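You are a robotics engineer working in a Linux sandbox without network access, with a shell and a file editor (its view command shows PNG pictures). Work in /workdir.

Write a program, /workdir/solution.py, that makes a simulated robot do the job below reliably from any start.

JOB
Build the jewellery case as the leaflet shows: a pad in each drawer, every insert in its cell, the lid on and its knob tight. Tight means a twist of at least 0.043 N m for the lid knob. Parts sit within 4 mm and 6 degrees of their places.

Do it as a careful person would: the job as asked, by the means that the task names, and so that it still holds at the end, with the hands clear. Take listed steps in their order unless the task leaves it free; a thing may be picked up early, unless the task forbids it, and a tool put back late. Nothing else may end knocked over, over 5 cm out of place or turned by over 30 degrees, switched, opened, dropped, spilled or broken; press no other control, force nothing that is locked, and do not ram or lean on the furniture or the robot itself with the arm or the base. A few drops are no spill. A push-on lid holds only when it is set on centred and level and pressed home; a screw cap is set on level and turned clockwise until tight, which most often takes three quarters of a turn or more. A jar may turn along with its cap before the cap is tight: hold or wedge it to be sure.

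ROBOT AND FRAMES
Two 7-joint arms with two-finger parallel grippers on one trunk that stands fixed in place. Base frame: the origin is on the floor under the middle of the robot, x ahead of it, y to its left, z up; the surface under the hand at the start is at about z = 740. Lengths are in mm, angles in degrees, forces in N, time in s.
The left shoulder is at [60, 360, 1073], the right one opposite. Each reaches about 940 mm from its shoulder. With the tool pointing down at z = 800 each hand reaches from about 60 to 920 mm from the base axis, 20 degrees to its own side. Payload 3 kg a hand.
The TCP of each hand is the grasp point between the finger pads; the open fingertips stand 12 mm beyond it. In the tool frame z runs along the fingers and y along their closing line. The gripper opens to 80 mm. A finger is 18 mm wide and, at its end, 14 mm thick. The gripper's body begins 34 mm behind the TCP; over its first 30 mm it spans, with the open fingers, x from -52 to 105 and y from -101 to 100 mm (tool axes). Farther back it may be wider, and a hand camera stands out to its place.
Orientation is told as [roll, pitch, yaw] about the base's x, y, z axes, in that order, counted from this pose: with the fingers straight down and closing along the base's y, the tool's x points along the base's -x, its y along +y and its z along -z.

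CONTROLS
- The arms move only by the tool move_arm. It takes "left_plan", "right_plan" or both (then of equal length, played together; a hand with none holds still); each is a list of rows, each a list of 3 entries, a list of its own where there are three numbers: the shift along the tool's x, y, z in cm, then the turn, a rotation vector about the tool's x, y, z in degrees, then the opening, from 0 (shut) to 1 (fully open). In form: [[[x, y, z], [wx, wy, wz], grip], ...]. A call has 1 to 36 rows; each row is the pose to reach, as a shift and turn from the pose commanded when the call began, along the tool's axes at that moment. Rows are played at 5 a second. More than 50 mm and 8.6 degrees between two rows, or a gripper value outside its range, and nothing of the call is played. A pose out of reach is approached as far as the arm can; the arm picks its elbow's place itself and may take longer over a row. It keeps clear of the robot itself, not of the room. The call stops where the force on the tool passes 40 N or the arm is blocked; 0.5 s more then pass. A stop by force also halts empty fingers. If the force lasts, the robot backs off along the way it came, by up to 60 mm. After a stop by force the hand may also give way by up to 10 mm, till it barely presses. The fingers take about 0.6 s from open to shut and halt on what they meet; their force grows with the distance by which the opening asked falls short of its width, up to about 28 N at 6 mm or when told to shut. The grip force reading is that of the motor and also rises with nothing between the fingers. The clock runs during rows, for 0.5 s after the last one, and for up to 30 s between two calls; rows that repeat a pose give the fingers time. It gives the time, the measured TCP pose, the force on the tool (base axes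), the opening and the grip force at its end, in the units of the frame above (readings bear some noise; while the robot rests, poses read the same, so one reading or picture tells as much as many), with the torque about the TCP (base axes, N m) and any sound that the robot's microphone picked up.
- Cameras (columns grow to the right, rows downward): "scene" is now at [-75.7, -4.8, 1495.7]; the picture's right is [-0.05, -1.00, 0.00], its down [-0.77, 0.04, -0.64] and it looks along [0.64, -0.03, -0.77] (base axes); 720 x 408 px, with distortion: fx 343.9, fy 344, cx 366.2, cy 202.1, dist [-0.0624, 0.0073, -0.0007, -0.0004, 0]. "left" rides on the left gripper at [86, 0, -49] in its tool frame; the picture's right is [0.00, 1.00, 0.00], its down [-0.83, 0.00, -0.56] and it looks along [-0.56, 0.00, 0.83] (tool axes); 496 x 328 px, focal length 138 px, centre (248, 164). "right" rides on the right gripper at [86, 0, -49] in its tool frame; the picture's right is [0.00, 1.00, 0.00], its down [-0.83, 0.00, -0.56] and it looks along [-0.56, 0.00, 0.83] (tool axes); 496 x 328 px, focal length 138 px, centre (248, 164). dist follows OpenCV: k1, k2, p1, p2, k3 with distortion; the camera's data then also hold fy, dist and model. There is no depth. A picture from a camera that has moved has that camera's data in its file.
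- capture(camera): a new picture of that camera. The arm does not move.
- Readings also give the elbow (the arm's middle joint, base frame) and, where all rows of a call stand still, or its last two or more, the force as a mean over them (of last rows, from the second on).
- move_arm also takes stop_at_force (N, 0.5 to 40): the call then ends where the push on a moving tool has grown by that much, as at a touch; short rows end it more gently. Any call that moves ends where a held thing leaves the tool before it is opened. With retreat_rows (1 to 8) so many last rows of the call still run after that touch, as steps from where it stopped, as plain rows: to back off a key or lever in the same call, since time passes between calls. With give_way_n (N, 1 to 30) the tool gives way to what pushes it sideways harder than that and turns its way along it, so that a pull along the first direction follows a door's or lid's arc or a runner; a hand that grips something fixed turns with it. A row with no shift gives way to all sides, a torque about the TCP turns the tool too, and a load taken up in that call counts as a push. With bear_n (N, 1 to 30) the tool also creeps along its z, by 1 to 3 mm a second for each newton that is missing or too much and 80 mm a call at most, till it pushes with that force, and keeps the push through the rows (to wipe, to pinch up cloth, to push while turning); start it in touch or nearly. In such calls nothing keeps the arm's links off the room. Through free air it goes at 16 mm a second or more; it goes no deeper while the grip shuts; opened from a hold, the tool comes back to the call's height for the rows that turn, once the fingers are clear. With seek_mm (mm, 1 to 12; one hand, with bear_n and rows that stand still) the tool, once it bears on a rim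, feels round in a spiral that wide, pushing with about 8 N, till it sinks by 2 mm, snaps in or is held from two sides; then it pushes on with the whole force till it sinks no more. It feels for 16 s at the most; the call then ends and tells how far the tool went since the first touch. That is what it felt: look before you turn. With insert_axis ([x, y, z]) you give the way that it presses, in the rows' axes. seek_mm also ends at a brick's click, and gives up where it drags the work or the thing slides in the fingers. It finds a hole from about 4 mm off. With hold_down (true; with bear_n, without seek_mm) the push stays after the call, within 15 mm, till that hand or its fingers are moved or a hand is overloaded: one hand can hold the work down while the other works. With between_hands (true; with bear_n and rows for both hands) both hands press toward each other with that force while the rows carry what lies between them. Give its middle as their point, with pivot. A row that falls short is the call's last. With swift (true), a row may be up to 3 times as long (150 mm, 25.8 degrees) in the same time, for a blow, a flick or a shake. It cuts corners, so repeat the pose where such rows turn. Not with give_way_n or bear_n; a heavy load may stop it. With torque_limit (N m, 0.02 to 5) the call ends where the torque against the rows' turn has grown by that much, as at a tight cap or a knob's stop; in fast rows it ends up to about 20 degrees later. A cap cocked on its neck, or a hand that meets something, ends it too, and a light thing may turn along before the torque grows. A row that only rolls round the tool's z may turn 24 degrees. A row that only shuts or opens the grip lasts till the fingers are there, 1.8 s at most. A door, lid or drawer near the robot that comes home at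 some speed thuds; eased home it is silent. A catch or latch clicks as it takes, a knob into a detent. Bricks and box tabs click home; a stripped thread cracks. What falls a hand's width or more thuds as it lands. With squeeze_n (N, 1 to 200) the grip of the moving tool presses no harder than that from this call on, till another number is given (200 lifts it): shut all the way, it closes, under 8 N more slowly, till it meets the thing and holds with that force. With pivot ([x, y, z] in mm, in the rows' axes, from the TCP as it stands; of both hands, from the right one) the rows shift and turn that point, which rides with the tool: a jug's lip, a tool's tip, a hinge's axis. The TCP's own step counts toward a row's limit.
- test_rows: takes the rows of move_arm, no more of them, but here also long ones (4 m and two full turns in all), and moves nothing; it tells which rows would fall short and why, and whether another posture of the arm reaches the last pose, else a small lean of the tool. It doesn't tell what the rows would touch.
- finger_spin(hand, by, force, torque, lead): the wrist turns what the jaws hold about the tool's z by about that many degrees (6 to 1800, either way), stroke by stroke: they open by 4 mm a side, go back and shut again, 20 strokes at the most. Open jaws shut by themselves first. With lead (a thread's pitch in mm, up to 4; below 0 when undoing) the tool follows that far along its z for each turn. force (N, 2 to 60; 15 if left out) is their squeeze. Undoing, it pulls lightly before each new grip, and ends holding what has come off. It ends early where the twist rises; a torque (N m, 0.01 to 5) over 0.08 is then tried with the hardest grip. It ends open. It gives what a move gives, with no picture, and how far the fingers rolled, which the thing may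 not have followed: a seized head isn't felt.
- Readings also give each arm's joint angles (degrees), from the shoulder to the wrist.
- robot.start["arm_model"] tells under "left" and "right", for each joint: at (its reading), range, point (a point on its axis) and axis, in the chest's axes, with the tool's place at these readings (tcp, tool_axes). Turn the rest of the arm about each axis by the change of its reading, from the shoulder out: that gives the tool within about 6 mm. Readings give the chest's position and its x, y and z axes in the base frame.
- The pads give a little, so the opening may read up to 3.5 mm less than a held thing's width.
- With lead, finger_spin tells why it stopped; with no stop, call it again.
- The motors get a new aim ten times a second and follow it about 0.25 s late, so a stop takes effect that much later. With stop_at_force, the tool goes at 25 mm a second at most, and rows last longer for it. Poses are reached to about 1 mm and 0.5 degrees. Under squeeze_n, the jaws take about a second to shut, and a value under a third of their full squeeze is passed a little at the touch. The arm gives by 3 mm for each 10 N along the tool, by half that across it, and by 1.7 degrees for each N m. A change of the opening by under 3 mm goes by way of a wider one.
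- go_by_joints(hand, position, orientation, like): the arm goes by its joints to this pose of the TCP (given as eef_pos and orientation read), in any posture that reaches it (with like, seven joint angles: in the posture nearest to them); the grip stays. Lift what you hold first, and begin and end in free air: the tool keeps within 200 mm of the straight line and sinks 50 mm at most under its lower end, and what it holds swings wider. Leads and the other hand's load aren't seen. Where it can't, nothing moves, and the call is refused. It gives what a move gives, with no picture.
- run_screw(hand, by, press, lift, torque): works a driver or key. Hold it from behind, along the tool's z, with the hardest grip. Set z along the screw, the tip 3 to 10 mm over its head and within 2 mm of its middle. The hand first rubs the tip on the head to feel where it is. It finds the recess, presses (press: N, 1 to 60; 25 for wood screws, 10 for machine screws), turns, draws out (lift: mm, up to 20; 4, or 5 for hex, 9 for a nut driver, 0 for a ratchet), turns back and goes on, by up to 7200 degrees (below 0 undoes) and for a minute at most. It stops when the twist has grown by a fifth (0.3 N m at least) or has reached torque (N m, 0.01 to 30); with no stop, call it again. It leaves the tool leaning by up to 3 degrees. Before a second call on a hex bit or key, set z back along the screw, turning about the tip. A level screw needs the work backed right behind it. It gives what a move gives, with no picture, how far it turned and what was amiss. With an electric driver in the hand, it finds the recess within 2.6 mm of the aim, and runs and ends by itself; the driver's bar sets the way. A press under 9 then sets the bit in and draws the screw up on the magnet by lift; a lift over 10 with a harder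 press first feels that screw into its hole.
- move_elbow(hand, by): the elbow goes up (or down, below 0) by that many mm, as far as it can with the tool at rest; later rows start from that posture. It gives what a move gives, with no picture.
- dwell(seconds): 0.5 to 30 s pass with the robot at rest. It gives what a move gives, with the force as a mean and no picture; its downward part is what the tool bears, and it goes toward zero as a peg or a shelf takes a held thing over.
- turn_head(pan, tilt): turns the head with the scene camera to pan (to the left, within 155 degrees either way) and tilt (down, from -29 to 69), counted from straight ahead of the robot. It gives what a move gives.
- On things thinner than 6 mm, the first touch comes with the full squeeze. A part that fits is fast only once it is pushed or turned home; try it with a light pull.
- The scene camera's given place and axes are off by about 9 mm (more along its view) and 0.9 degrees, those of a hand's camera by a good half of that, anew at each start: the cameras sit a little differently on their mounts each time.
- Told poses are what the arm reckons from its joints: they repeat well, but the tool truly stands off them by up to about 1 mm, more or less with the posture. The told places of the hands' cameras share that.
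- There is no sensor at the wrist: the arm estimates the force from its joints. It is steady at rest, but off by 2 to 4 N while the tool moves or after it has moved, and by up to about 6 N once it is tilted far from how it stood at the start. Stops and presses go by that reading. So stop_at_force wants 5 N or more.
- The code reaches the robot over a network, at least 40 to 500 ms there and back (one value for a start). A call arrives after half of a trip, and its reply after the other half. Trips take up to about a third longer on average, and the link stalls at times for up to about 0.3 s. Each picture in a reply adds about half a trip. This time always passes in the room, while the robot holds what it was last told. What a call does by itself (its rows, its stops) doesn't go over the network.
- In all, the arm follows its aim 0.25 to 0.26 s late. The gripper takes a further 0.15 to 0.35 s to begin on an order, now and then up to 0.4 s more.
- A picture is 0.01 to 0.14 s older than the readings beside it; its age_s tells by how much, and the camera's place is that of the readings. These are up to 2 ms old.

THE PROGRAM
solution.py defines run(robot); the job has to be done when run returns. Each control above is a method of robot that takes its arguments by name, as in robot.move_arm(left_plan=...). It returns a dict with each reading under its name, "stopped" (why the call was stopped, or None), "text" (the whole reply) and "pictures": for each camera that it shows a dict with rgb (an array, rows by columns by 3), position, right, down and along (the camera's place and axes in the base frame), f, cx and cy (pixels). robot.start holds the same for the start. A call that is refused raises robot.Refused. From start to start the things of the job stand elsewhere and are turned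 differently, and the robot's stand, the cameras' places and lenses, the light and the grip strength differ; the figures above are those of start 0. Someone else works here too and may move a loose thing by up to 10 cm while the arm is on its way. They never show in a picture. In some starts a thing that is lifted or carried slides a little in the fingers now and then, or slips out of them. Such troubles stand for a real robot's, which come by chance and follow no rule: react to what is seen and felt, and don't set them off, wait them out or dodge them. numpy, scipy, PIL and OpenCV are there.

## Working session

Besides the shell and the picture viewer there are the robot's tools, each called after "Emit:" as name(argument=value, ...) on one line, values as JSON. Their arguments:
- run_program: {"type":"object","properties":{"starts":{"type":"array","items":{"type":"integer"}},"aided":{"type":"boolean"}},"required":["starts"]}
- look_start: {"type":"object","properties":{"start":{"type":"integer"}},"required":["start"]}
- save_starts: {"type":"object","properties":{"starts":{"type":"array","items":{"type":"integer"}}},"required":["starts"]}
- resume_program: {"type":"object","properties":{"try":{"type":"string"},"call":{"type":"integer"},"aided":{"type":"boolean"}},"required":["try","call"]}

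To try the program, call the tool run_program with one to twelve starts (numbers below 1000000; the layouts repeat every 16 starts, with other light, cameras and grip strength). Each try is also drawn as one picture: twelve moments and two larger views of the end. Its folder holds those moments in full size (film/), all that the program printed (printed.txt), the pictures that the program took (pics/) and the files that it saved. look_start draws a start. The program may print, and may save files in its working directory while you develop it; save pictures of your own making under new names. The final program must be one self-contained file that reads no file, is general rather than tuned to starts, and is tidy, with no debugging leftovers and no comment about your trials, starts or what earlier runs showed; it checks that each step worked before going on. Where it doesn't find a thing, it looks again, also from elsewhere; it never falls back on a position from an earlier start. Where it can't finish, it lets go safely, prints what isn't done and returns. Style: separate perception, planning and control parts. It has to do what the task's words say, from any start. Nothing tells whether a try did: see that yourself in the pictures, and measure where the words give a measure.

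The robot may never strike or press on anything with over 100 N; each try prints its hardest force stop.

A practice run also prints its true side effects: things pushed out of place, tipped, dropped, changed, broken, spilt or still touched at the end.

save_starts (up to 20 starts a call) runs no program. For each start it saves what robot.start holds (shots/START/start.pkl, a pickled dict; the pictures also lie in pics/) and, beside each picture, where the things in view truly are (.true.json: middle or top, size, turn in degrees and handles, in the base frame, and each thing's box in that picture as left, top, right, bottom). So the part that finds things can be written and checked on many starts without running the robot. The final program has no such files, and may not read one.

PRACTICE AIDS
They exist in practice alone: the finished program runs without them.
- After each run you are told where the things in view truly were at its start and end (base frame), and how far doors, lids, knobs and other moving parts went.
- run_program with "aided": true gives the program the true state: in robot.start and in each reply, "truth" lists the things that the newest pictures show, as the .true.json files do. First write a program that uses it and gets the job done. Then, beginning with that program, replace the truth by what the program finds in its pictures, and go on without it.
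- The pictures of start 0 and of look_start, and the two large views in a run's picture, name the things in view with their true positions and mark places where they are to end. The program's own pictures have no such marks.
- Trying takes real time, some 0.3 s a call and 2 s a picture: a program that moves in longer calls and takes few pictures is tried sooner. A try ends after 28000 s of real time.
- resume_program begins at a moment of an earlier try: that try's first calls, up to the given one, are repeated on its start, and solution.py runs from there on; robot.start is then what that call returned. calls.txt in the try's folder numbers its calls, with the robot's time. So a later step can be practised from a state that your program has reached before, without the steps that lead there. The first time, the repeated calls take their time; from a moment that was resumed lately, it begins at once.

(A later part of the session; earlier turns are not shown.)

```bash
cd /workdir && cat src/35_find.py src/38_bench.py src/40_reach.py
```

```text
class Grid:
    """Square cells over a patch of the table; rows run along x, columns along y."""

    def __init__(self, low, high, cell=2.5):
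        self.low, self.cell = np.asarray(low, float), cell
        self.x, self.y = np.meshgrid(np.arange(low[0], high[0], cell), np.arange(low[1], high[1], cell), indexing="ij")

    def cells(self, points):
        index = np.rint((np.asarray(points)[..., :2] - self.low) / self.cell).astype(int)
        return index[..., 0].clip(0, self.x.shape[0] - 1), index[..., 1].clip(0, self.x.shape[1] - 1)

    def paint(self, image, points, value=1):
        """Fills the convex hull of the points."""
        hull = cv2.convexHull(np.rint((points[:, 1::-1] - self.low[::-1]) / self.cell * 16).astype(np.int32))
        return cv2.fillConvexPoly(image, hull, value, shift=4)

    def overhead(self, views, height, layer, hidden_by=()):
        """The mean of a layer of the views on the level at that height, and how well each cell is seen."""
        points = np.dstack([self.x, self.y, np.full_like(self.x, TABLE_Z + height)])
        total, weight = 0.0, 1e-6
        for view in views:
            pixels, rays = view.project(points), points - view.pose[:3, 3]
            steepness = (rays[..., 2] ** 2 / (rays ** 2).sum(axis=2)) ** 2
            seen = steepness * view.holds(pixels, 2) * sample(view.unhidden(hidden_by), pixels)
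            total, weight = total + seen * sample(layer(view), pixels), weight + seen
        return (total / weight).astype(np.float32), weight


WHOLE_TABLE = Grid((250, -850), (1050, 750))


def stencil(shape, yaw, cell):
    """A kernel that gives the mean over a shape's coloured top less the mean over a band beside it."""
    half = (np.ceil(shape.radius / cell) + 7) * cell
    grid = Grid((-half, -half), (half + cell / 2, half + cell / 2), cell)
    top = np.zeros(grid.x.shape, np.uint8)
    for solid in shape.solids:
        if solid.colour == shape.colour:
            grid.paint(top, apply(turn(z=yaw), solid.vertices))
    distance = ndimage.distance_transform_edt(top == 0) * cell
    band = (distance > 3) & (distance <= 12)
    if shape is CASE:
        inside = ndimage.binary_fill_holes(top)
        top, band = (distance <= 6) & ((top > 0) | ~inside), band & inside
    return (top / top.sum() - band / band.sum()).astype(np.float32)


def candidates(shape, views, grid, allowed, count, hidden_by):
    """The poses on the table at which the views' colours look most like the shape, with their scores."""
    height = max(solid.vertices[:, 2].max() for solid in shape.solids if solid.colour == shape.colour)
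    picture, weight = grid.overhead(views, height - 5 * (shape is not CASE), lambda view: view.layer(shape.colour), hidden_by)
    period = 360 if shape is FULL_RACK else 360 // max(len(shape.symmetry), 2)
    yaws = np.arange(0, period, min(12, 500 / shape.radius))
    scores = np.array([cv2.filter2D(picture, -1, stencil(shape, yaw, grid.cell)) for yaw in yaws])
    best = scores.max(axis=0) * (weight > 0.03) * allowed
    peaks = np.argwhere((best == ndimage.maximum_filter(best, 9)) & (best > 0.08))
    peaks = sorted(map(tuple, peaks), key=lambda cell: -best[cell])[:count]
    return [(best[cell], standing(grid.x[cell], grid.y[cell], TABLE_Z, yaws[scores[:, cell[0], cell[1]].argmax()]))
            for cell in peaks]


def best_views(thing, views, count):
    """The views that show a thing whole and from nearest."""
    middle = thing.position + (0, 0, thing.shape.height / 2)
    around = middle + 0.7 * thing.shape.radius * np.array([(0, 0, 0), (1, 0, 0), (-1, 0, 0), (0, 1, 0), (0, -1, 0)])

    def worth(view):
        pixels = view.project(around)
        shown = (view.holds(pixels, 2) * sample(view.unhidden(), pixels[None])[0]).mean()
        return (shown - 0.5) / np.linalg.norm(view.pose[:3, 3] - middle)

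    return sorted([view for view in views if worth(view) > 0], key=worth, reverse=True)[:count]


def footprint(thing):
    """The smallest rectangle round a thing, seen from above."""
    return cv2.minAreaRect(apply(thing.pose, thing.shape.vertices)[:, :2].astype(np.float32))


def overlap(a, b):
    """The share of the smaller thing's footprint that the other one covers."""
    first, second = footprint(a), footprint(b)
    _, common = cv2.rotatedRectangleIntersection(first, second)
    if common is None:
        return 0.0
    return cv2.contourArea(cv2.convexHull(common)) / min(np.prod(first[1]), np.prod(second[1]))


def glimpses(thing, views, spots, layer):
    """For each view that shows the spots on a thing's +y or -y side: the layer there and how squarely it looks."""
    found = []
    for view in views:
        pixels = view.project(apply(thing.pose, spots))
        if view.holds(pixels, 2).all() and sample(view.unhidden(), pixels[None]).min() > 0.9:
            middle = np.mean(spots, axis=0)
            eye = apply(inverse(thing.pose), view.pose[:3, 3]) - middle
            found.append((layer(view, pixels[None]), np.sign(middle[1]) * eye[1] / np.linalg.norm(eye)))
    return np.array(found).reshape(-1, 2).T


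def face_drawer(drawer, views):
    """Turns a drawer's model round if the views show the brass knob at its other end."""
    brass = []
    for side in (-1, 1):
        head = [(x, side * (DRAWER_SIZE[1] / 2 + 8), 16) for x in (-2, 0, 2)]
        values, facing = glimpses(drawer, views, head, lambda view, at: sample(view.colours["wood"], at).mean())
        brass.append(np.average(np.r_[values, 0.15], weights=np.r_[soft(facing, -0.3, 0.1), 0.1]))
    if brass[1] > brass[0]:
        drawer.pose = drawer.pose @ turn(z=180)


def face_case(case, views):
    """Turns the case's model so that its front is where the views show the shade of the bays. True if that is plain."""
    def shade(view, at):
        bays, wall = np.median(sample(view.image[..., 0], at).reshape(2, -1), axis=1)
        return np.log((wall + 0.02) / (bays + 0.02))

    shades = []
    for side in (-1, 1):
        spots = [(bay * BAY_PITCH + x, side * CASE_SIZE[1] / 2, z) for z in (26, 47) for bay in (-1, 0, 1) for x in (-14, 0, 14)]
        values, facing = glimpses(case, views, spots, shade)
        shades.append(np.average(np.r_[values, 0.33], weights=np.r_[soft(facing, 0.2, 0.5), 0.05]))
    if shades[1] > shades[0]:
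        case.pose = case.pose @ turn(z=180)
    return abs(shades[0] - shades[1]) > 0.18


def centre_pillow(pillow, view):
    """Centres a pillow's model between its shaded shoulders. Returns how much longer it looks along x than y."""
    across, along = np.arange(19, 27.6, 0.25), np.arange(-13, 13.1)
    strip, shoulders = np.dstack(np.broadcast_arrays(across[:, None], along[None], 21.0)), []
    for quarter in (0, 90, 180, 270):
        light = np.log(sample(view.image.mean(axis=2), view.project(apply(pillow.pose @ turn(z=quarter), strip))) + 0.05)
        slope = ndimage.gaussian_filter1d(light, 2.5, axis=0, order=1, mode="nearest")
        shoulders.append(across[np.median(slope, axis=1).argmin()])
    right, back, left, front = shoulders
    pillow.pose = pillow.pose @ shift((right - left) / 2, (back - front) / 2)
    return right + left - back - front


ON_TABLE = np.array([30, 30, 0, 0, 0, 30.0])


def fit_standing(thing, views, others, reaches=(4, 2.5, 1.5)):
    """Fits a thing on the table; one that is nearly square is tried in quarter turns too. Returns the support.

    A wide thing that is seen from close by may seem a little nearer or farther than it is."""
    start, trials = thing.pose, []
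    freedom = np.array([30, 30, 0.3 * (thing.shape in (CASE, LID) and len(views) == 1), 0, 0, 30 * (thing.shape is not KNOB)])
    for quarter in {FULL_RACK: (0, 90, 180, 270), PILLOW: (0, 90), STUD_PAD: (0, 90)}.get(thing.shape, (0,)):
        thing.pose = start @ turn(z=quarter)
        support = fit_pose(thing, views, freedom, others, reaches)
        closeness = sum(robust_weights(Edges(view, thing, others).search(2), 1.5).sum() for view in views)
        trials.append((closeness, support, thing.pose))
    _, support, pose = max(trials, key=lambda trial: trial[0])
    thing.pose = raised(pose, start[2, 3] - pose[2, 3])
    return support


def find(wanted, views, grid, allowed=True, known=(), least=0.1):
    """Finds things of the wanted shapes (one for each entry) that stand on the table beside the known ones."""
    found, known = [], list(known)
    for shape in sorted(set(wanted), key=lambda shape: -shape.size.prod()):
        tall = [thing for thing in known + found if thing.shape is CASE]
        in_the_way = [thing for thing in known + found if thing.host is None]
        rated = []
        for score, pose in candidates(shape, views, grid, allowed, 2 * wanted.count(shape) + 5, tall + known):
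            thing = Thing(shape, pose)
            chosen = best_views(thing, views, 4)
            if chosen and all(overlap(thing, other) < 0.3 for other in in_the_way):
                rated.append((score * fit_standing(thing, chosen, tall), thing))
        for quality, thing in sorted(rated, key=lambda pair: -pair[0]):
            missing = wanted.count(shape) - sum(other.shape is shape for other in found)
            if missing and quality > least and all(overlap(thing, other) < 0.2 for other in in_the_way + found):
                if shape is DRAWER:
                    face_drawer(thing, views)
                found.append(thing)
    return found


def calibrate(things, views, reaches):
    """Adjusts the cameras' mounts and the things' places together till all the views agree."""
    cameras = list(dict.fromkeys(view.camera for view in views))
    first_camera = 3 * len(things)
    spread = np.r_[np.tile([30.0, 30, 30], len(things)), np.tile([6, 6, 10, 0.6, 0.6, 0.6], len(cameras))]
    tall = [thing for thing in things if thing.shape.height > 25]
    for reach in reaches:
        sets = [(index, Edges(view, thing, tall).search(reach))
                for index, thing in enumerate(things) for view in best_views(thing, views, 7)]
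        for scale in (reach, reach / 2, reach / 3):
            offsets = [to_vector(inverse(camera.told_mount) @ camera.mount) for camera in cameras]
            normal, pull = np.diag(1 / spread ** 2), -np.concatenate([np.zeros(first_camera)] + offsets) / spread ** 2
            for index, edges in sets:
                with_thing, with_camera = edges.jacobians()
                rate, weights = np.c_[with_thing[:, [0, 1, 5]], with_camera], robust_weights(edges, scale)
                columns = np.r_[3 * index + np.arange(3), first_camera + 6 * cameras.index(edges.view.camera) + np.arange(6)]
                normal[np.ix_(columns, columns)] += (rate.T * weights) @ rate
                pull[columns] += (rate.T * weights) @ edges.residuals()
            step = np.linalg.solve(normal, pull)
            for thing, (x, y, yaw) in zip(things, step[:first_camera].reshape(-1, 3)):
                thing.pose = thing.pose @ standing(x, y, 0, yaw)
            for camera, change in zip(cameras, step[first_camera:].reshape(-1, 6)):
                camera.mount = camera.mount @ from_vector(change)
    return np.average([edges.support() for _, edges in sets], weights=[len(edges.points) for _, edges in sets])


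def largest_patch(mask):
    labels, count = ndimage.label(mask)
    return labels == 1 + np.argmax(np.bincount(labels.ravel())[1:]) if count else mask


class Ground:
    """The table without the parts: where it is bare, and how high the carton and the leaflet stand on it."""

    CARTON_HEIGHT, LEAFLET_SLOPE = 76.0, 1.8

    def __init__(self, views, things):
        grid = WHOLE_TABLE

        def tinted(view):
            red, _, blue = np.moveaxis(cv2.GaussianBlur(view.image, (0, 0), 1.2) + 0.02, 2, 0)
            return np.maximum(soft(np.abs(np.log(blue / red)), 0.03, 0.09), soft(-view.brightness, -0.45, -0.3))

        tint, weight = grid.overhead(views, 0, tinted, things)
        wood, _ = grid.overhead(views, 0, lambda view: view.colours["wood"], things)
        foreign = ndimage.grey_closing((tint > 0.5) & (weight > 0.01), 5)
        covered = np.zeros(grid.x.shape, np.uint8)
        for thing in things:
            grid.paint(covered, apply(thing.pose, thing.shape.vertices))
        seen = (weight > 0.01) | ndimage.binary_dilation(covered, iterations=16)
        carton = largest_patch(ndimage.binary_opening(wood > 0.5, iterations=8))
        carton = ndimage.binary_dilation(carton, iterations=2)
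        places = np.array([thing.position for thing in things])
        behind = (grid.x > np.median(places[:, 0])) & (grid.y > places[:, 1].min()) & (grid.y < places[:, 1].max())
        card = largest_patch(ndimage.binary_opening(foreign & behind & ~carton, iterations=3))
        if card.any():
            card = grid.paint(np.zeros_like(covered), np.c_[grid.x[card], grid.y[card]]) > 0
            card = ndimage.maximum_filter(card, (7, 21))
        ramp = np.minimum(np.cumsum(card, axis=0) * grid.cell * self.LEAFLET_SLOPE, 310) * card
        self.heights = (TABLE_Z + np.maximum(ramp, carton * self.CARTON_HEIGHT)).astype(np.float32)
        off_table = ndimage.grey_opening(foreign, 13) | card | carton
        self.bare = ndimage.binary_fill_holes(largest_patch(seen & ~off_table)) & ~card & ~carton
        self.room = ndimage.distance_transform_edt(np.pad(self.bare, 1))[1:-1, 1:-1] * grid.cell

    def room_at(self, points):
        """How far points are from the end of the bare table."""
        return self.room[WHOLE_TABLE.cells(points)]


STOCK = [CASE, FULL_RACK, LID, KNOB] + [DRAWER, PAD, ROLL] * 3 + [STUD_PAD, PILLOW] * 2
LANDMARKS = [CASE, FULL_RACK, LID] + [DRAWER, PAD] * 3 + [STUD_PAD] * 2
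LEAST_SUPPORT = {PILLOW: 0.35, DRAWER: 0.42}


class Bench:
    """What is known of the table and of the things on it."""

    def __init__(self, things=(), ground=None):
        self.things, self.ground = list(things), ground
        self.lengthwise = collections.Counter()     # for each pillow, the evidence that its x is the longer side

    def without(self, things):
        return Bench([thing for thing in self.things if not any(thing is out or thing.rides(out) for out in things)], self.ground)

    def take_stock(self, views):
        """Calibrates the cameras and finds all the parts. Returns the shapes that are missing."""
        landmarks = find(LANDMARKS, views, WHOLE_TABLE, least=0.04)
        if len(landmarks) < 3:
            return STOCK
        calibrate([thing for thing in landmarks if thing.shape not in (CASE, FULL_RACK)], views, (6, 4, 2.5))
        self.ground = Ground(views, find(LANDMARKS, views, WHOLE_TABLE))
        self.things = find(STOCK, views, WHOLE_TABLE, self.ground.room > 8)
        calibrate([thing for thing in self.things if thing.shape is not PILLOW], views, (2.5, 1.5))
        missing = list(STOCK)
        for thing in self.things:
            missing.remove(thing.shape)
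        for rack in self.all(FULL_RACK):
            rack.shape = RACK
            self.things += [Thing(shape, seat, rack) for shape, seat in RACK_SEATS]
        return missing

    def all(self, shape):
        return [thing for thing in self.things if thing.shape is shape]

    def loose(self):
        return [thing for thing in self.things if thing.host is None and thing.shape is not RACK]

    def near(self, thing, margin=60):
        return [other for other in self.things if other is not thing and np.linalg.norm(
            other.position[:2] - thing.position[:2]) < other.shape.radius + thing.shape.radius + margin]

    def measure(self, thing, view, freedom, reaches=(5, 3, 2, 1.5)):
        """Corrects a thing's pose from a close view and returns how well the view confirms it.

        Zero, and no change, if the view doesn't show it there."""
        before = thing.pose
        support = fit_pose(thing, [view], np.array(freedom, float), self.near(thing), reaches)
        note("measure", thing, support, to_vector(inverse(before) @ thing.pose), view)
        if support < LEAST_SUPPORT.get(thing.shape, 0.5):
            thing.pose = before
            return 0.0
        return support

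    def measure_standing(self, thing, view):
        """The same for a thing that stands on the table."""
        before = thing.pose
        support = fit_standing(thing, [view], self.near(thing), (6, 3, 2, 1.5))
        note("standing", thing, support, to_vector(inverse(before) @ thing.pose), view)
        if support < LEAST_SUPPORT.get(thing.shape, 0.5):
            thing.pose = before
            return False
        if thing.shape is PILLOW:
            thing.pose = thing.pose @ turn(z=90 * round((yaw_of(before) - yaw_of(thing.pose)) / 90))
            self.lengthwise[thing] += centre_pillow(thing, view)
            note("lengthwise", self.lengthwise[thing])
            if self.lengthwise[thing] < 0:
                thing.pose, self.lengthwise[thing] = thing.pose @ turn(z=90), -self.lengthwise[thing]
        return True

    def measure_held(self, thing, view):
        """The same for a thing in the fingers, which may have slid or swung between them."""
        seat = thing.seat

        def freedom(*spread):
            """From the tool's axes to the thing's."""
            return (np.reshape(spread, (2, 3)) @ np.abs(seat[:3, :3]).round()).ravel()

        level = self.measure(thing, view, freedom(3, 0.3, 0.03, 0.02, 0.02, 10 if thing.shape is LID else 1))
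        if level > 0.85:
            return True
        level_seat, thing.seat = thing.seat, seat
        slid = self.measure(thing, view, freedom(8, 0.3, 8, 1, 12, 10 if thing.shape is LID else 1), (8, 5, 3, 2, 1.5))
        if slid < level + 0.12:
            thing.seat = level_seat
        return max(level, slid) > 0

    def search(self, thing, views, radius=160):
        """Looks for a thing that isn't where it was. True if it is found standing on the table."""
        grid = Grid(np.maximum(thing.position[:2] - radius - thing.shape.radius, WHOLE_TABLE.low),
                    np.minimum(thing.position[:2] + radius + thing.shape.radius, (1050, 750)))
        known = [other for other in self.things if other is not thing and not other.rides(thing)]
        allowed = self.ground.room_at(np.dstack([grid.x, grid.y])) > 5
        found = find([thing.shape], views, grid, allowed, known, 0.15)
        note("search", thing, [t.position for t in found])
        if found:
            turned = abs(wrap(yaw_of(found[0].pose) - yaw_of(thing.pose))) > 90
            thing.host, thing.pose = None, found[0].pose @ turn(z=180 * (thing.shape is CASE and turned))
            self.lengthwise[thing] = 0
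        return bool(found)

    def keep_track(self, view, apart_from):
        """Follows the loose things in a view that have been moved since they were last seen."""
        for thing in self.loose():
            if thing is not apart_from and np.linalg.norm(thing.position[:2] - view.tool[:2, 3]) < 200:
                edges = Edges(view, thing, self.near(thing, 120)).search(3)
                if len(edges.points) > 12 and edges.support(2.0) < 0.3:
                    self.search(thing, [view])

# ======================================================================================== planning

LONGEST_STRETCH = 695.0


class Reach:
    """Which tool poses an arm can take, and the ways between them."""

    def __init__(self, start, name):
        model = start["arm_model"][name]
        self.shoulder = np.add(start["chest position"], model["point"][1])
        self.side = 1.0 if name == "left" else -1.0
        low, high = model["range"][6]
        sense = -np.sign(np.dot(model["axis"][6], model["tool_axes"][2]))
        self.wrist_middle, self.wrist_span = sense * (low + high) / 2, (high - low) / 2

    def bearing(self, pose):
        x, y = pose[:2, 3] - self.shoulder[:2]
        return np.degrees(np.arctan2(y, x))

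    def wrist_turn(self, pose):
        """The last joint's angle, counted from the middle of its range."""
        return wrap(tool_yaw(pose) - self.bearing(pose) - self.wrist_middle)

    def stretch(self, pose):
        """The distance from the shoulder to the wrist."""
        axis = pose[:3, 2]
        to_flange = pose[:3, 3] - 210 * axis - self.shoulder
        outward = to_flange - (to_flange @ axis) * axis
        return np.linalg.norm(to_flange - 88 * outward / np.linalg.norm(outward))

    def cost(self, pose):
        """Grows as the pose nears the arm's limits; infinite beyond them."""
        sideways_lean = np.degrees(np.arcsin((turn(z=-self.bearing(pose)) @ pose)[1, 2]))
        wrist_room = self.wrist_span - abs(self.wrist_turn(pose)) - 1.3 * abs(sideways_lean)
        stretch = self.stretch(pose)
        if not 225 < stretch < LONGEST_STRETCH or wrist_room < 14:
            return np.inf
        return max(0.0, stretch - 620) / 60 + max(0.0, 35 - wrist_room) / 20

    def leg(self, start, goal, step=45.0):
        """Rows on a straight line that speed up and slow down gently, turning the way the wrist allows."""
        yaws = [self.wrist_turn(pose) + self.bearing(pose) + self.wrist_middle for pose in (start, goal)]
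        ends = np.array([np.r_[to_vector(turn(z=-yaw) @ pose @ TOOL_DOWN)[3:5], yaw, pose[:3, 3]]
                         for yaw, pose in zip(yaws, (start, goal))])
        change = ends[1] - ends[0]
        count = int(np.ceil(max(np.linalg.norm(change[3:]) / step, np.linalg.norm(change[:3]) / 7.5, 1)))
        speeds = np.convolve(np.ones(count), np.ones(min(count, 3)))
        states = ends[0] + np.cumsum(speeds)[:, None] / speeds.sum() * change
        return [standing(*state[3:], state[2]) @ turn(*state[:2]) @ TOOL_DOWN for state in states]
```

```bash
cd /workdir && cat src/42_plan.py src/50_arm.py
```

```text
def lattice(xs, ys, z, pitch=7.0):
    x, y = (np.linspace(low, high, int(np.ceil((high - low) / pitch)) + 1) for low, high in (xs, ys))
    return np.array(list(itertools.product(x, y, [z])))


BODY_POINTS = np.concatenate([
    lattice((-23, 23), (-101, 101), -34), lattice((-33, 33), (-103, 103), -65, 12),
    lattice((-54, -23), (-20, 20), -42), lattice((23, 70), (-8, 8), -62), lattice((70, 110), (-24, 24), -44),
    lattice((-50, 50), (-100, 100), -110, 25), lattice((-60, 60), (-60, 60), -200, 40)])
FINGER_POINTS = np.concatenate([lattice((-9, 9), (0, 14), TIP), lattice((-10, 10), (14, 19), -8), lattice((-11, 11), (19, 27), -24)])


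def hand_points(opening):
    """Points on the underside of the gripper, in the tool frame."""
    finger = FINGER_POINTS + (0, opening / 2, 0)
    return np.concatenate([BODY_POINTS, finger, finger * (1, -1, 1)])


def base_points(shape):
    low, high = shape.vertices.min(axis=0), shape.vertices.max(axis=0)
    return lattice((low[0], high[0]), (low[1], high[1]), 0, 12)


class Space:
    """How high the table is covered, leaving out some things and those that ride on them."""

    def __init__(self, bench, without=()):
        heights = bench.ground.heights.copy()
        things = bench.without(without).things
        for corners in sorted((apply(thing.pose, thing.shape.vertices) for thing in things), key=lambda c: c[:, 2].max()):
            WHOLE_TABLE.paint(heights, corners, float(corners[:, 2].max()))
        heights = np.maximum(heights, bench.ground.heights)
        self.tight, self.wide = (cv2.dilate(heights, np.ones((size, size), np.uint8)) for size in (3, 9))

    def clearance(self, points):
        """The least height of the points over what lies under or beside them."""
        return (points[:, 2] - self.wide[WHOLE_TABLE.cells(points)]).min()

    def cost(self, points):
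        cells = WHOLE_TABLE.cells(points)
        if (points[:, 2] - self.tight[cells]).min() < 1.4:
            return np.inf
        return float((points[:, 2] - self.wide[cells]).min() < 1.4)


class Grasp:
    """A way to hold a part: the fingertips at a spot of its frame, closing across the given width.

    With a skew the open fingers come down turned by that angle, and the part turns to them as they shut."""

    def __init__(self, spot, yaw, width, pitch=0.0, skew=0.0, cost=0.0):
        x, y, self.tips = spot
        lean, twist = np.radians([abs(pitch), abs(skew)])
        self.pose = tool_pose((x, y, self.tips + 9 * np.sin(lean) + 5 * np.cos(lean)), yaw, pitch) @ shift(z=5 - TIP)
        self.width, self.skew = width, turn(z=skew)
        self.opening = min((width + 18 * np.sin(twist)) / np.cos(twist) + 11, FULL_OPENING)
        self.cost = cost + abs(pitch) / 20 + abs(skew) / 12
        self.points = hand_points(self.opening)

    def on(self, thing):
        """The tool's pose when the fingers shut on the thing."""
        return thing.pose @ self.skew @ self.pose


def block_grasps(shape, tips, **options):
    return [Grasp((0, 0, tips), yaw, shape.size[1 - yaw // 90 % 2], **options) for yaw in (0, 90, 180, 270)]


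def fitting_grasps(shape):
    """The grasps with which a part can be put in its place."""
    if shape is PAD:
        return [Grasp((0, y, 9), yaw, 45, cost=abs(y) / 20) for y in (0, -15, 15) for yaw in (90, 270)]
    if shape is DRAWER:
        return [Grasp((0, -28, 18), 90, DRAWER_SIZE[0], pitch=-8)]
    if shape is LONG_DIVIDER:
        return [Grasp((0, 0, 16), yaw, 2.4) for yaw in (0, 180)]
    if shape is SHORT_DIVIDER:
        return [Grasp((x, 0, 16), yaw, 2.4) for x in (-20, 20) for yaw in (0, 180)]
    if shape is ROLL:
        return [Grasp((0, 0, 9), yaw, shape.size[0]) for yaw in (90, 270)]
    if shape is STUD_PAD:
        return block_grasps(shape, 9)
    if shape is PILLOW:
        return block_grasps(shape, 12)
    if shape is LID:
        return [Grasp((0, 0, 14.2), yaw, 5, cost=0.5 * bool(yaw % 180)) for yaw in range(0, 360, 30)]
    if shape is KNOB:
        return [Grasp((0, 0, 9), yaw, 23.2) for yaw in range(0, 360, 30)]
    return []


def moving_grasps(shape):
    """The grasps with which a part can be moved on the table."""
    grasps = []
    for pitch in (0, 15, -15, 30, -30):
        if shape is CASE:
            grasps += [Grasp((x, side * (CASE_SIZE[1] / 2 - 3), 45), yaw, 6, pitch, cost=abs(x) / 10)
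                       for x in (0, -12, 12) for side in (-1, 1) for yaw in (0, 180)]
        elif shape in (PAD, DRAWER):
            grasps += [Grasp((0, y, shape.height / 4), yaw, shape.size[0], pitch, cost=abs(y) / 25)
                       for y in (0, -20, 20, -38, 38) for yaw in (90, 270)]
            if shape is DRAWER:
                grasps += [Grasp((0, DRAWER_SIZE[1] / 2 - 0.9, 19), yaw, 1.8, pitch, cost=2) for yaw in (0, 180)]
        elif shape is ROLL:
            grasps += block_grasps(shape, 3, pitch=pitch)
            grasps += [Grasp((0, 0, 3), yaw, shape.size[1], pitch, skew) for yaw in (0, 180) for skew in (-45, -30, -15, 15, 30, 45)]
        elif shape in (STUD_PAD, PILLOW):
            grasps += [grasp for skew in (0, -20, 20) for grasp in block_grasps(shape, shape.height / 4, pitch=pitch, skew=skew)]
        elif shape is KNOB:
            grasps += [Grasp((0, 0, 9), yaw, 23.2, pitch) for yaw in range(0, 360, 20)]
        elif shape is LID and abs(pitch) < 20:
            grasps += [Grasp((0, 0, 13.6), yaw, 5, pitch, cost=abs(pitch) / 10) for yaw in range(0, 360, 30)]
    return grasps


SHAPES = (CASE, DRAWER, PAD, LONG_DIVIDER, SHORT_DIVIDER, ROLL, STUD_PAD, PILLOW, LID, KNOB)
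FITTING_GRASPS = {shape: fitting_grasps(shape) for shape in SHAPES}
MOVING_GRASPS = {shape: moving_grasps(shape) for shape in SHAPES}
DRAGS = {shape: [Grasp((0, 0, shape.height), yaw, 0, pitch) for yaw in range(0, 360, 30) for pitch in (0, 15, -15)]
         for shape in (PAD, STUD_PAD, PILLOW)}
DRAWER_LEFT_OUT = 42.0
DROPPED_IN = (PAD, ROLL, STUD_PAD, PILLOW)      # these leave no room for the fingers, which stay over the rim
SQUEEZE = {DRAWER: 9, PILLOW: 6}                # in N; other parts bear the whole grip


class Place:
    """Where a part belongs: its seat in a host, and the height of the rim over which it goes in.

    A part whose seat is close to a wall goes in that far off it along y."""

    def __init__(self, name, shape, host, seat, rim, off_wall=0.0):
        self.name, self.shape, self.host, self.seat, self.rim, self.off_wall = name, shape, host, seat, rim, off_wall
        self.part = None

    def way(self, grasp, seat):
        """The part's poses in the host's frame, from just before it enters to where the fingers let go.

        A drawer goes in with one corner first, is brought against that side of its bay and then turned straight."""
        if self.shape is DRAWER:
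            side = -1 if seat[0, 3] > 0 else 1
            corner = shift(side * DRAWER_SIZE[0] / 2, DRAWER_SIZE[1] / 2)
            steps = [(-4, -2, 8), (5, -2, 8), (5, 0.8, 8), (6, 0.8, 0), (DRAWER_SIZE[1] - DRAWER_LEFT_OUT, 0.5, 0)]
            return [seat @ shift(side * aside, depth - DRAWER_SIZE[1], 1.4) @ corner @ turn(z=side * yaw) @ inverse(corner)
                    for depth, aside, yaw in steps]
        depth = self.rim - seat[2, 3]
        release = raised(seat, depth + 1.2 - grasp.tips if self.shape in DROPPED_IN else 0)
        return [shift(y=self.off_wall) @ pose for pose in (raised(seat, depth + 3), release)] + [release]

    def seats(self):
        return [self.seat @ turn(z=angle) for angle in self.shape.symmetry]


def leaflet_places(case, drawers, lid):
    """The places in the leaflet's order."""
    rim, cell_x, cell_y = CASE_SIZE[2], 52.8, 25.1
    places = [Place("a pad in a drawer", PAD, drawer, shift(z=DRAWER_FLOOR), DRAWER_SIZE[2]) for drawer in drawers]
    places += [Place("a drawer in its bay", DRAWER, case, shift(bay * BAY_PITCH, (DRAWER_SIZE[1] - CASE_SIZE[1]) / 2, BAY_FLOOR), rim)
               for bay in (0, -1, 1)]
    places += [Place("the long divider", LONG_DIVIDER, case, shift(z=TRAY_FLOOR), rim)]
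    places += [Place("a short divider", SHORT_DIVIDER, case, standing(x, 0, TRAY_FLOOR, 90), rim) for x in (-SLOT_X, SLOT_X)]
    places += [Place("a ring roll", ROLL, case, shift(-cell_x, 16 * side - cell_y, TRAY_FLOOR), rim, -2 * side)
               for side in (-1, 1, 0)]
    places += [Place("a stud pad", STUD_PAD, case, shift(x, -cell_y, TRAY_FLOOR), rim) for x in (0, cell_x)]
    places += [Place("a watch pillow", PILLOW, case, shift(x, cell_y, TRAY_FLOOR), rim) for x in (0, cell_x)]
    return places + [Place("the lid", LID, case, shift(z=rim - LID_SKIRT), rim),
                     Place("the knob", KNOB, lid, shift(z=KNOB_HOME + THREAD_LENGTH), STUD_TOP)]


Plan = collections.namedtuple("Plan", "cost arm thing grasp goal")
LANE = Shape("lane", [box(200, (-185, -50), (0, 1), "none")])
CASE_ROOM = Shape("room round the case", [box(*(CASE_SIZE[:2] + 50), (0, 1), "none")])


def in_lane(points):
    """Whether points of the case's frame lie where the drawers go in."""
    return (np.abs(points[..., 0]) < 100) & (points[..., 1] < 0) & (points[..., 1] > -185)


def cheapest(plans):
    return min(plans, key=lambda plan: plan.cost, default=None)


class Planner:
    """Chooses the arm, the grasp and, where things must make room, free places for them."""

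    def __init__(self, bench, arms):
        self.bench, self.arms = bench, arms

    @staticmethod
    def pose_cost(arm, tool, grasp, space):
        cost = arm.reach.cost(tool)
        return cost + space.cost(apply(tool, grasp.points)) if cost < np.inf else cost

    def picks(self, thing, grasps, space=None):
        """The ways to pick a thing up, as plans without a goal."""
        space = space or Space(self.bench, [thing.host or thing])
        plans = [Plan(grasp.cost + self.pose_cost(arm, grasp.on(thing), grasp, space), arm, thing, grasp, None)
                 for grasp in grasps for arm in self.arms]
        return sorted((plan for plan in plans if plan.cost < np.inf), key=lambda plan: plan.cost)

    def deliver(self, place, picks, space):
        """The best of the picks, completed by the seat in which it can put the thing, or None."""
        best = None
        for pick, seat in itertools.product(picks, place.seats()):
            if best is not None and pick.cost >= best.cost:
                break
            cost = pick.cost + max(self.pose_cost(pick.arm, place.host.pose @ pose @ pick.grasp.pose, pick.grasp, space)
                                   for pose in place.way(pick.grasp, seat))
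            if cost < (np.inf if best is None else best.cost):
                best = pick._replace(cost=cost, goal=seat)
        return best

    def direct(self, thing, place):
        """The best way to take a thing to its place in one go, or None."""
        picks = self.picks(thing, FITTING_GRASPS[thing.shape])
        return self.deliver(place, picks, Space(self.bench, [thing, place.host])) if picks else None

    def can_serve(self, place):
        """Whether some arm could put a part in that place."""
        picks = [Plan(0, arm, None, grasp, None) for arm in self.arms for grasp in FITTING_GRASPS[place.shape]]
        return self.deliver(place, picks, Space(self.bench, [place.host])) is not None

    def put_down(self, picks, pose, space):
        """The best of the picks with which the thing can be stood at a pose, or None."""
        plans = [pick._replace(cost=pick.cost + self.pose_cost(pick.arm, pose @ pick.grasp.pose, pick.grasp, space), goal=pose)
                 for pick in picks]
        return cheapest(plan for plan in plans if plan.cost < np.inf)

    def free_spots(self, thing, reserved):
        """Poses on the table that leave room round the thing, the roomy and near ones first."""
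        taken = np.zeros(WHOLE_TABLE.x.shape, np.uint8)
        for other in self.bench.things + reserved:
            if other is not thing and not other.rides(thing):
                WHOLE_TABLE.paint(taken, apply(other.pose, other.shape.vertices))
        room = np.minimum(ndimage.distance_transform_edt(taken == 0) * WHOLE_TABLE.cell, self.bench.ground.room)
        centres = np.c_[WHOLE_TABLE.x[::6, ::6].ravel(), WHOLE_TABLE.y[::6, ::6].ravel()]
        centres = centres[room[WHOLE_TABLE.cells(centres)] > thing.shape.size[:2].min() / 2 + 8]
        spots = []
        for yaw in range(0, 360, 30):
            outline = apply(turn(z=yaw), base_points(thing.shape))[:, :2]
            least = room[WHOLE_TABLE.cells(centres[:, None] + outline)].min(axis=1)
            costs = (40 - least.clip(0, 40)) / 8 + np.linalg.norm(centres - thing.position[:2], axis=1) / 200
            spots += [(cost, x, y, yaw) for cost, (x, y) in zip(costs[least > 10], centres[least > 10])]
        return sorted(spots)

    def move_aside(self, thing, reserved, onward):
        """A way to move a thing to a free spot from which onward() gives a plan for it, or None."""
        picks, start, best = self.picks(thing, MOVING_GRASPS[thing.shape])[:12], thing.pose, None
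        space = Space(self.bench, [thing])
        for spot_cost, x, y, yaw in self.free_spots(thing, reserved) if picks else ():
            if best is not None and spot_cost + picks[0].cost + 1 > best.cost:
                break
            thing.pose = standing(x, y, TABLE_Z, yaw)
            plan = self.put_down(picks, thing.pose, space)
            after = plan and onward()
            if after is not None and (best is None or spot_cost + plan.cost + after.cost < best.cost):
                best = plan._replace(cost=spot_cost + plan.cost + after.cost)
        thing.pose = start
        return best

    def set_down(self, held, reserved):
        """A way to stand the thing of a plan, which is in the hand, on a free spot, or None."""
        space = Space(self.bench, [held.thing])
        for _, x, y, yaw in self.free_spots(held.thing, reserved):
            plan = self.put_down([held._replace(cost=0)], standing(x, y, TABLE_Z, yaw), space)
            if plan and plan.cost < 0.5:
                return plan
        return None

    def drag(self, thing):
        """A way to draw a flat thing with the shut fingertips to where it can be picked up, or None."""
        picks, start, space = self.picks(thing, DRAGS.get(thing.shape, []))[:6], thing.pose, Space(self.bench, [thing])
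        outline, best = apply(start, base_points(thing.shape)) + (0, 0, 2), None
        for heading in np.radians(np.arange(0, 360, 20)) if picks else ():
            for distance in range(10, 130, 10):
                step = shift(distance * np.cos(heading), distance * np.sin(heading))
                plan = self.put_down(picks, step @ start, space)
                if not plan or space.cost(apply(step, outline)) == np.inf or self.bench.ground.room_at(apply(step, outline)).min() < 3:
                    break
                thing.pose = plan.goal
                after = self.picks(thing, MOVING_GRASPS[thing.shape], space)
                if after and (best is None or plan.cost + after[0].cost + distance / 100 < best.cost):
                    best = plan._replace(cost=plan.cost + after[0].cost + distance / 100)
        thing.pose = start
        return best

    def movable(self, thing):
        return bool(self.picks(thing, MOVING_GRASPS[thing.shape]) or self.drag(thing))

    def rough_sites(self, case, with_lane):
        """Poses for the case on the bare table, those with the fewest things in the way first."""
        things = [thing for thing in self.bench.things if thing.host is None and thing is not case]
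        outlines = [apply(thing.pose, base_points(thing.shape))[:, :2] for thing in things]
        centres = np.array(list(itertools.product(np.arange(360.0, 760, 20), np.arange(-260.0, 261, 20))))
        choices = [(case.position[None, :2], yaw_of(case.pose), 0.0)] + [(centres, yaw, 1.5) for yaw in range(0, 360, 15)]
        sites = []
        for spots, yaw, cost in choices:
            axes = turn(z=yaw)[:2, :2]
            corners = [(x, y) for x in (-90, 0, 90) for y in (60, -60, -165 if with_lane else 0)]
            costs = cost + np.where(self.bench.ground.room_at(spots[:, None] + corners @ axes.T).min(axis=1) > 4, 0, np.inf)
            for arm in self.arms:
                costs = costs + (np.linalg.norm(spots - arm.reach.shoulder[:2], axis=1) - 620).clip(0) / 50
            for thing, outline in zip(things, outlines):
                local = (outline - spots[:, None]) @ axes
                beside = (np.abs(local) - CASE_SIZE[:2] / 2).max(axis=2).min(axis=1)
                blocks = (beside < 14) | with_lane & in_lane(local).any(axis=1)
                costs = costs + np.where(blocks, {RACK: np.inf, LID: 2.5}.get(thing.shape, 1.2), 0.3 * (beside < 45))
            sites += [(cost, x, y, yaw) for cost, (x, y) in zip(costs, spots) if cost < np.inf]
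        return sorted(sites)

    def in_the_way(self, case, site, with_lane):
        """The loose things that must be moved before the case can be filled at that site."""
        start, blockers = case.pose, []
        case.pose = site
        for thing in self.bench.loose():
            local = apply(inverse(site) @ thing.pose, base_points(thing.shape))[:, :2]
            if thing is not case and ((np.abs(local) - CASE_SIZE[:2] / 2).max(axis=1).min() < 14 * (gap(start, site)[0] > 1)
                                      or with_lane and in_lane(local).any()
                                      or not self.picks(thing, FITTING_GRASPS[thing.shape] + DRAGS.get(thing.shape, []))
                                      and not self.picks(thing, MOVING_GRASPS[thing.shape])):
                blockers.append(thing)
        case.pose = start
        return blockers

    def site_cost(self, case, site, places, with_lane):
        """How much work it is to do the places with the case at that site."""
        blockers = self.in_the_way(case, site, with_lane)
        cleared = Planner(self.bench.without(blockers), self.arms)
        cost = sum({LID: 2.5}.get(thing.shape, 1.2) + 20 * (not self.movable(thing)) for thing in blockers)
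        if gap(case.pose, site)[0] > 1:
            move = cleared.put_down(cleared.picks(case, MOVING_GRASPS[CASE]), site, Space(cleared.bench, [case]))
            cost += 1.5 + move.cost if move else np.inf
        start, spare = case.pose, [thing for thing in cleared.bench.things if thing.host is None or thing.host.shape is RACK]
        case.pose = site
        for place in places if cost < np.inf else ():
            thing = next((thing for thing in spare if thing.shape is place.shape), None)
            plan = thing and cleared.direct(thing, place)
            spare = [other for other in spare if other is not thing]
            if plan:
                cost += min(plan.cost, 3) / 3
            elif place.host is case and not cleared.can_serve(place):
                cost = np.inf
                break
            elif thing:
                cost += 1.2
        case.pose = start
        return cost

    def site(self, case, places, with_lane):
        """The best pose for the case in which to do the remaining places, or None."""
        tried, best = [], (np.inf, None)
        for rough, x, y, yaw in self.rough_sites(case, with_lane):
            if len(tried) >= (14 if best[0] < 20 else 60):
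                break
            if all(np.hypot(x - u, y - v) > 45 or abs(wrap(yaw - w)) > 25 for u, v, w in tried):
                tried.append((x, y, yaw))
                site = standing(x, y, TABLE_Z, yaw)
                best = min(best, (self.site_cost(case, site, places, with_lane), site), key=lambda pair: pair[0])
        note("site", len(tried), best[0], None if best[1] is None else (best[1][:2, 3], yaw_of(best[1])))
        return best[1]

    def cruise(self, arm, goal, load):
        """The height at which the tool, with what it holds, clears everything on its way to the goal."""
        points = hand_points(max(arm.opening, arm.grip))
        if load is not None:
            points = np.concatenate([points, apply(load.seat, base_points(load.shape))])
        space = Space(self.bench, [] if load is None else [load])
        return max(pose[2, 3] - space.clearance(apply(pose, points)) for pose in [arm.aim] + arm.reach.leg(arm.aim, goal, 15)) + 14

    def vantages(self, arm, spot):
        """High poses from which the camera overlooks the table round a spot from several sides."""
        poses = []
        for turned, height in ((0, 150), (0, 250), (120, 200), (-120, 200)):
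            options = (tool_pose((*spot[:2], TABLE_Z + height), tool_yaw(arm.aim) + turned + extra, 15) @ shift(x=back)
                       for back in (-40, 0, 60) for extra in (0, 40, -40))
            poses += itertools.islice((pose for pose in options if arm.reach.cost(pose) < np.inf
                                       and Space(self.bench, [arm.tool]).clearance(apply(pose, hand_points(FULL_OPENING))) > 40), 1)
        return poses

    def lookout(self, arm, tool, top, backs=(50, 25, 0)):
        """A pose over the given one from which the camera looks nearly straight down at that spot."""
        away = -tool[:3, 0] * (1, 1, 0) / np.linalg.norm(tool[:2, 0])
        pose = raised(tool, max(top + 65, TABLE_Z + 110) - tool[2, 3])
        space, points = Space(self.bench, [arm.tool]), hand_points(FULL_OPENING)
        for back in backs:
            look = make_pose(away * back) @ pose
            lift = max(0.0, 12 - space.clearance(apply(look, points)))
            if lift < 25 and arm.reach.cost(raised(look, lift)) < np.inf:
                break
        return raised(look, lift)

# ========================================================================================= control


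class Trouble(Exception):
    """A step didn't work."""


class Dropped(Trouble):
    """What an arm held has left its fingers."""


class Arm:
    """One arm with its gripper and its camera."""

    def __init__(self, robot, name, bench):
        self.robot, self.name, self.bench = robot, name, bench
        self.reach = Reach(robot.start, name)
        self.tool = Thing(hand_shape(FULL_OPENING), np.eye(4))
        self.read(robot.start)
        self.aim, self.grip = self.pose, min(self.opening, FULL_OPENING)
        self.camera = Camera(robot.start["pictures"][name], self.pose)
        self.load, self.held_opening, self.parked = None, 0.0, False

    def read(self, reply):
        angles = Rotation.from_euler("xyz", reply[self.name + "_orientation"], degrees=True)
        self.pose = self.tool.pose = make_pose(reply[self.name + "_eef_pos"], angles.as_matrix()) @ TOOL_DOWN
        self.opening = reply[self.name + "_opening"]
        self.force = np.array(reply[self.name + "_wrist_force"], float)
        self.reply = reply

    def send(self, poses, **options):
        """One call with a row for each pose. True if the last one was reached without a stop."""
        steps = [to_vector(inverse(self.aim) @ pose) for pose in poses]
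        rows = [[(step[:3] / 10).tolist(), step[3:].tolist(), self.grip / FULL_OPENING] for step in steps]
        self.read(self.robot.move_arm(**{self.name + "_plan": rows}, **options))
        distance, angle = gap(poses[-1], self.pose)
        reached = not self.reply["stopped"] and distance < 6 and angle < 3
        self.aim = poses[-1] if reached and "bear_n" not in options else self.pose
        return reached

    def play(self, poses, grip=None, **options):
        """Plays rows through the poses. True if the last one was reached without a stop."""
        self.grip = self.grip if grip is None else float(np.clip(grip, 0, FULL_OPENING))
        reached = True
        while poses and reached:
            count = next((k + 1 for k, pose in enumerate(poses[:36]) if gap(self.aim, pose)[1] > 130), 36)
            reached, poses = self.send(poses[:count], **options), poses[count:]
        if self.load is not None:
            if "left the tool" in (self.reply["stopped"] or ""):
                self.send([self.aim] * 5)
            if self.opening < self.held_opening / 2:
                raise Dropped(f"the {self.load.shape.name} slipped out of the fingers")
        return reached

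    def go(self, *goals, grip=None, step=45.0, rest=0, **options):
        """Straight legs through the goals, with so many still rows at the end."""
        poses = [self.aim]
        for goal in goals:
            poses += self.reach.leg(poses[-1], goal, step)
        return self.play(poses[1:] + [poses[-1]] * rest, grip, **options)

    def arrive(self, goal, run_up, points, tries=5):
        """Comes to the goal by way of the run-up, and again with a corrected aim while the joints'
        friction leaves the points (in the tool frame) off to the side."""
        aim, direction = goal, run_up / np.linalg.norm(run_up)
        for _ in range(tries):
            if not self.go(make_pose(run_up) @ aim, aim, step=10, rest=3):
                return False
            error = apply(self.pose, points) - apply(goal, points)
            note("arrive", np.abs(error).max(axis=0))
            if np.abs(error - np.outer(error @ direction, direction)).max() < 0.35:
                break
            aim = aim @ between(np.eye(4), inverse(self.pose) @ goal, 0.8)
        return True

    def feel(self, move, force=7.0, step=3.0):
        """Shifts the tool, stopping at a touch. Returns by how much it fell short."""
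        start, length = self.aim, np.linalg.norm(move)
        before, count = self.pose[:3, 3], int(np.ceil(length / step))
        self.play([make_pose(move * k / count) @ start for k in range(1, count + 1)], stop_at_force=force)
        note("feel", move, self.pose[:3, 3] - before, self.force, bool(self.reply["stopped"]))
        return length - (self.pose[:3, 3] - before) @ move / length

    def press(self, force, **options):
        """Bears straight down with that force."""
        down = self.aim[:3, :3].T @ -UP
        self.play([self.aim] * 8, bear_n=force, insert_axis=down.tolist(), **options)
        note("press", force, options, self.pose[:3, 3], self.force, _told(self.reply))

    def spin(self, degrees, torque):
        """Turns what is between the fingers clockwise and lets go of it. True if the twist rose to the torque."""
        self.read(self.robot.finger_spin(hand=self.name, by=degrees, force=15, torque=torque, lead=THREAD_PITCH))
        self.aim, self.grip = self.pose, self.opening
        note("spin", self.pose[:3, 3], self.reply["stopped"], _told(self.reply))
        return "twist" in self.reply["text"]

    def set_grip(self, opening, squeeze=200):
        self.play([self.aim], opening, squeeze_n=squeeze)

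    def look(self):
        picture = self.robot.capture(camera=self.name)["pictures"][self.name]
        return View(picture, self.camera, self.pose, self.opening, self.bench)
```

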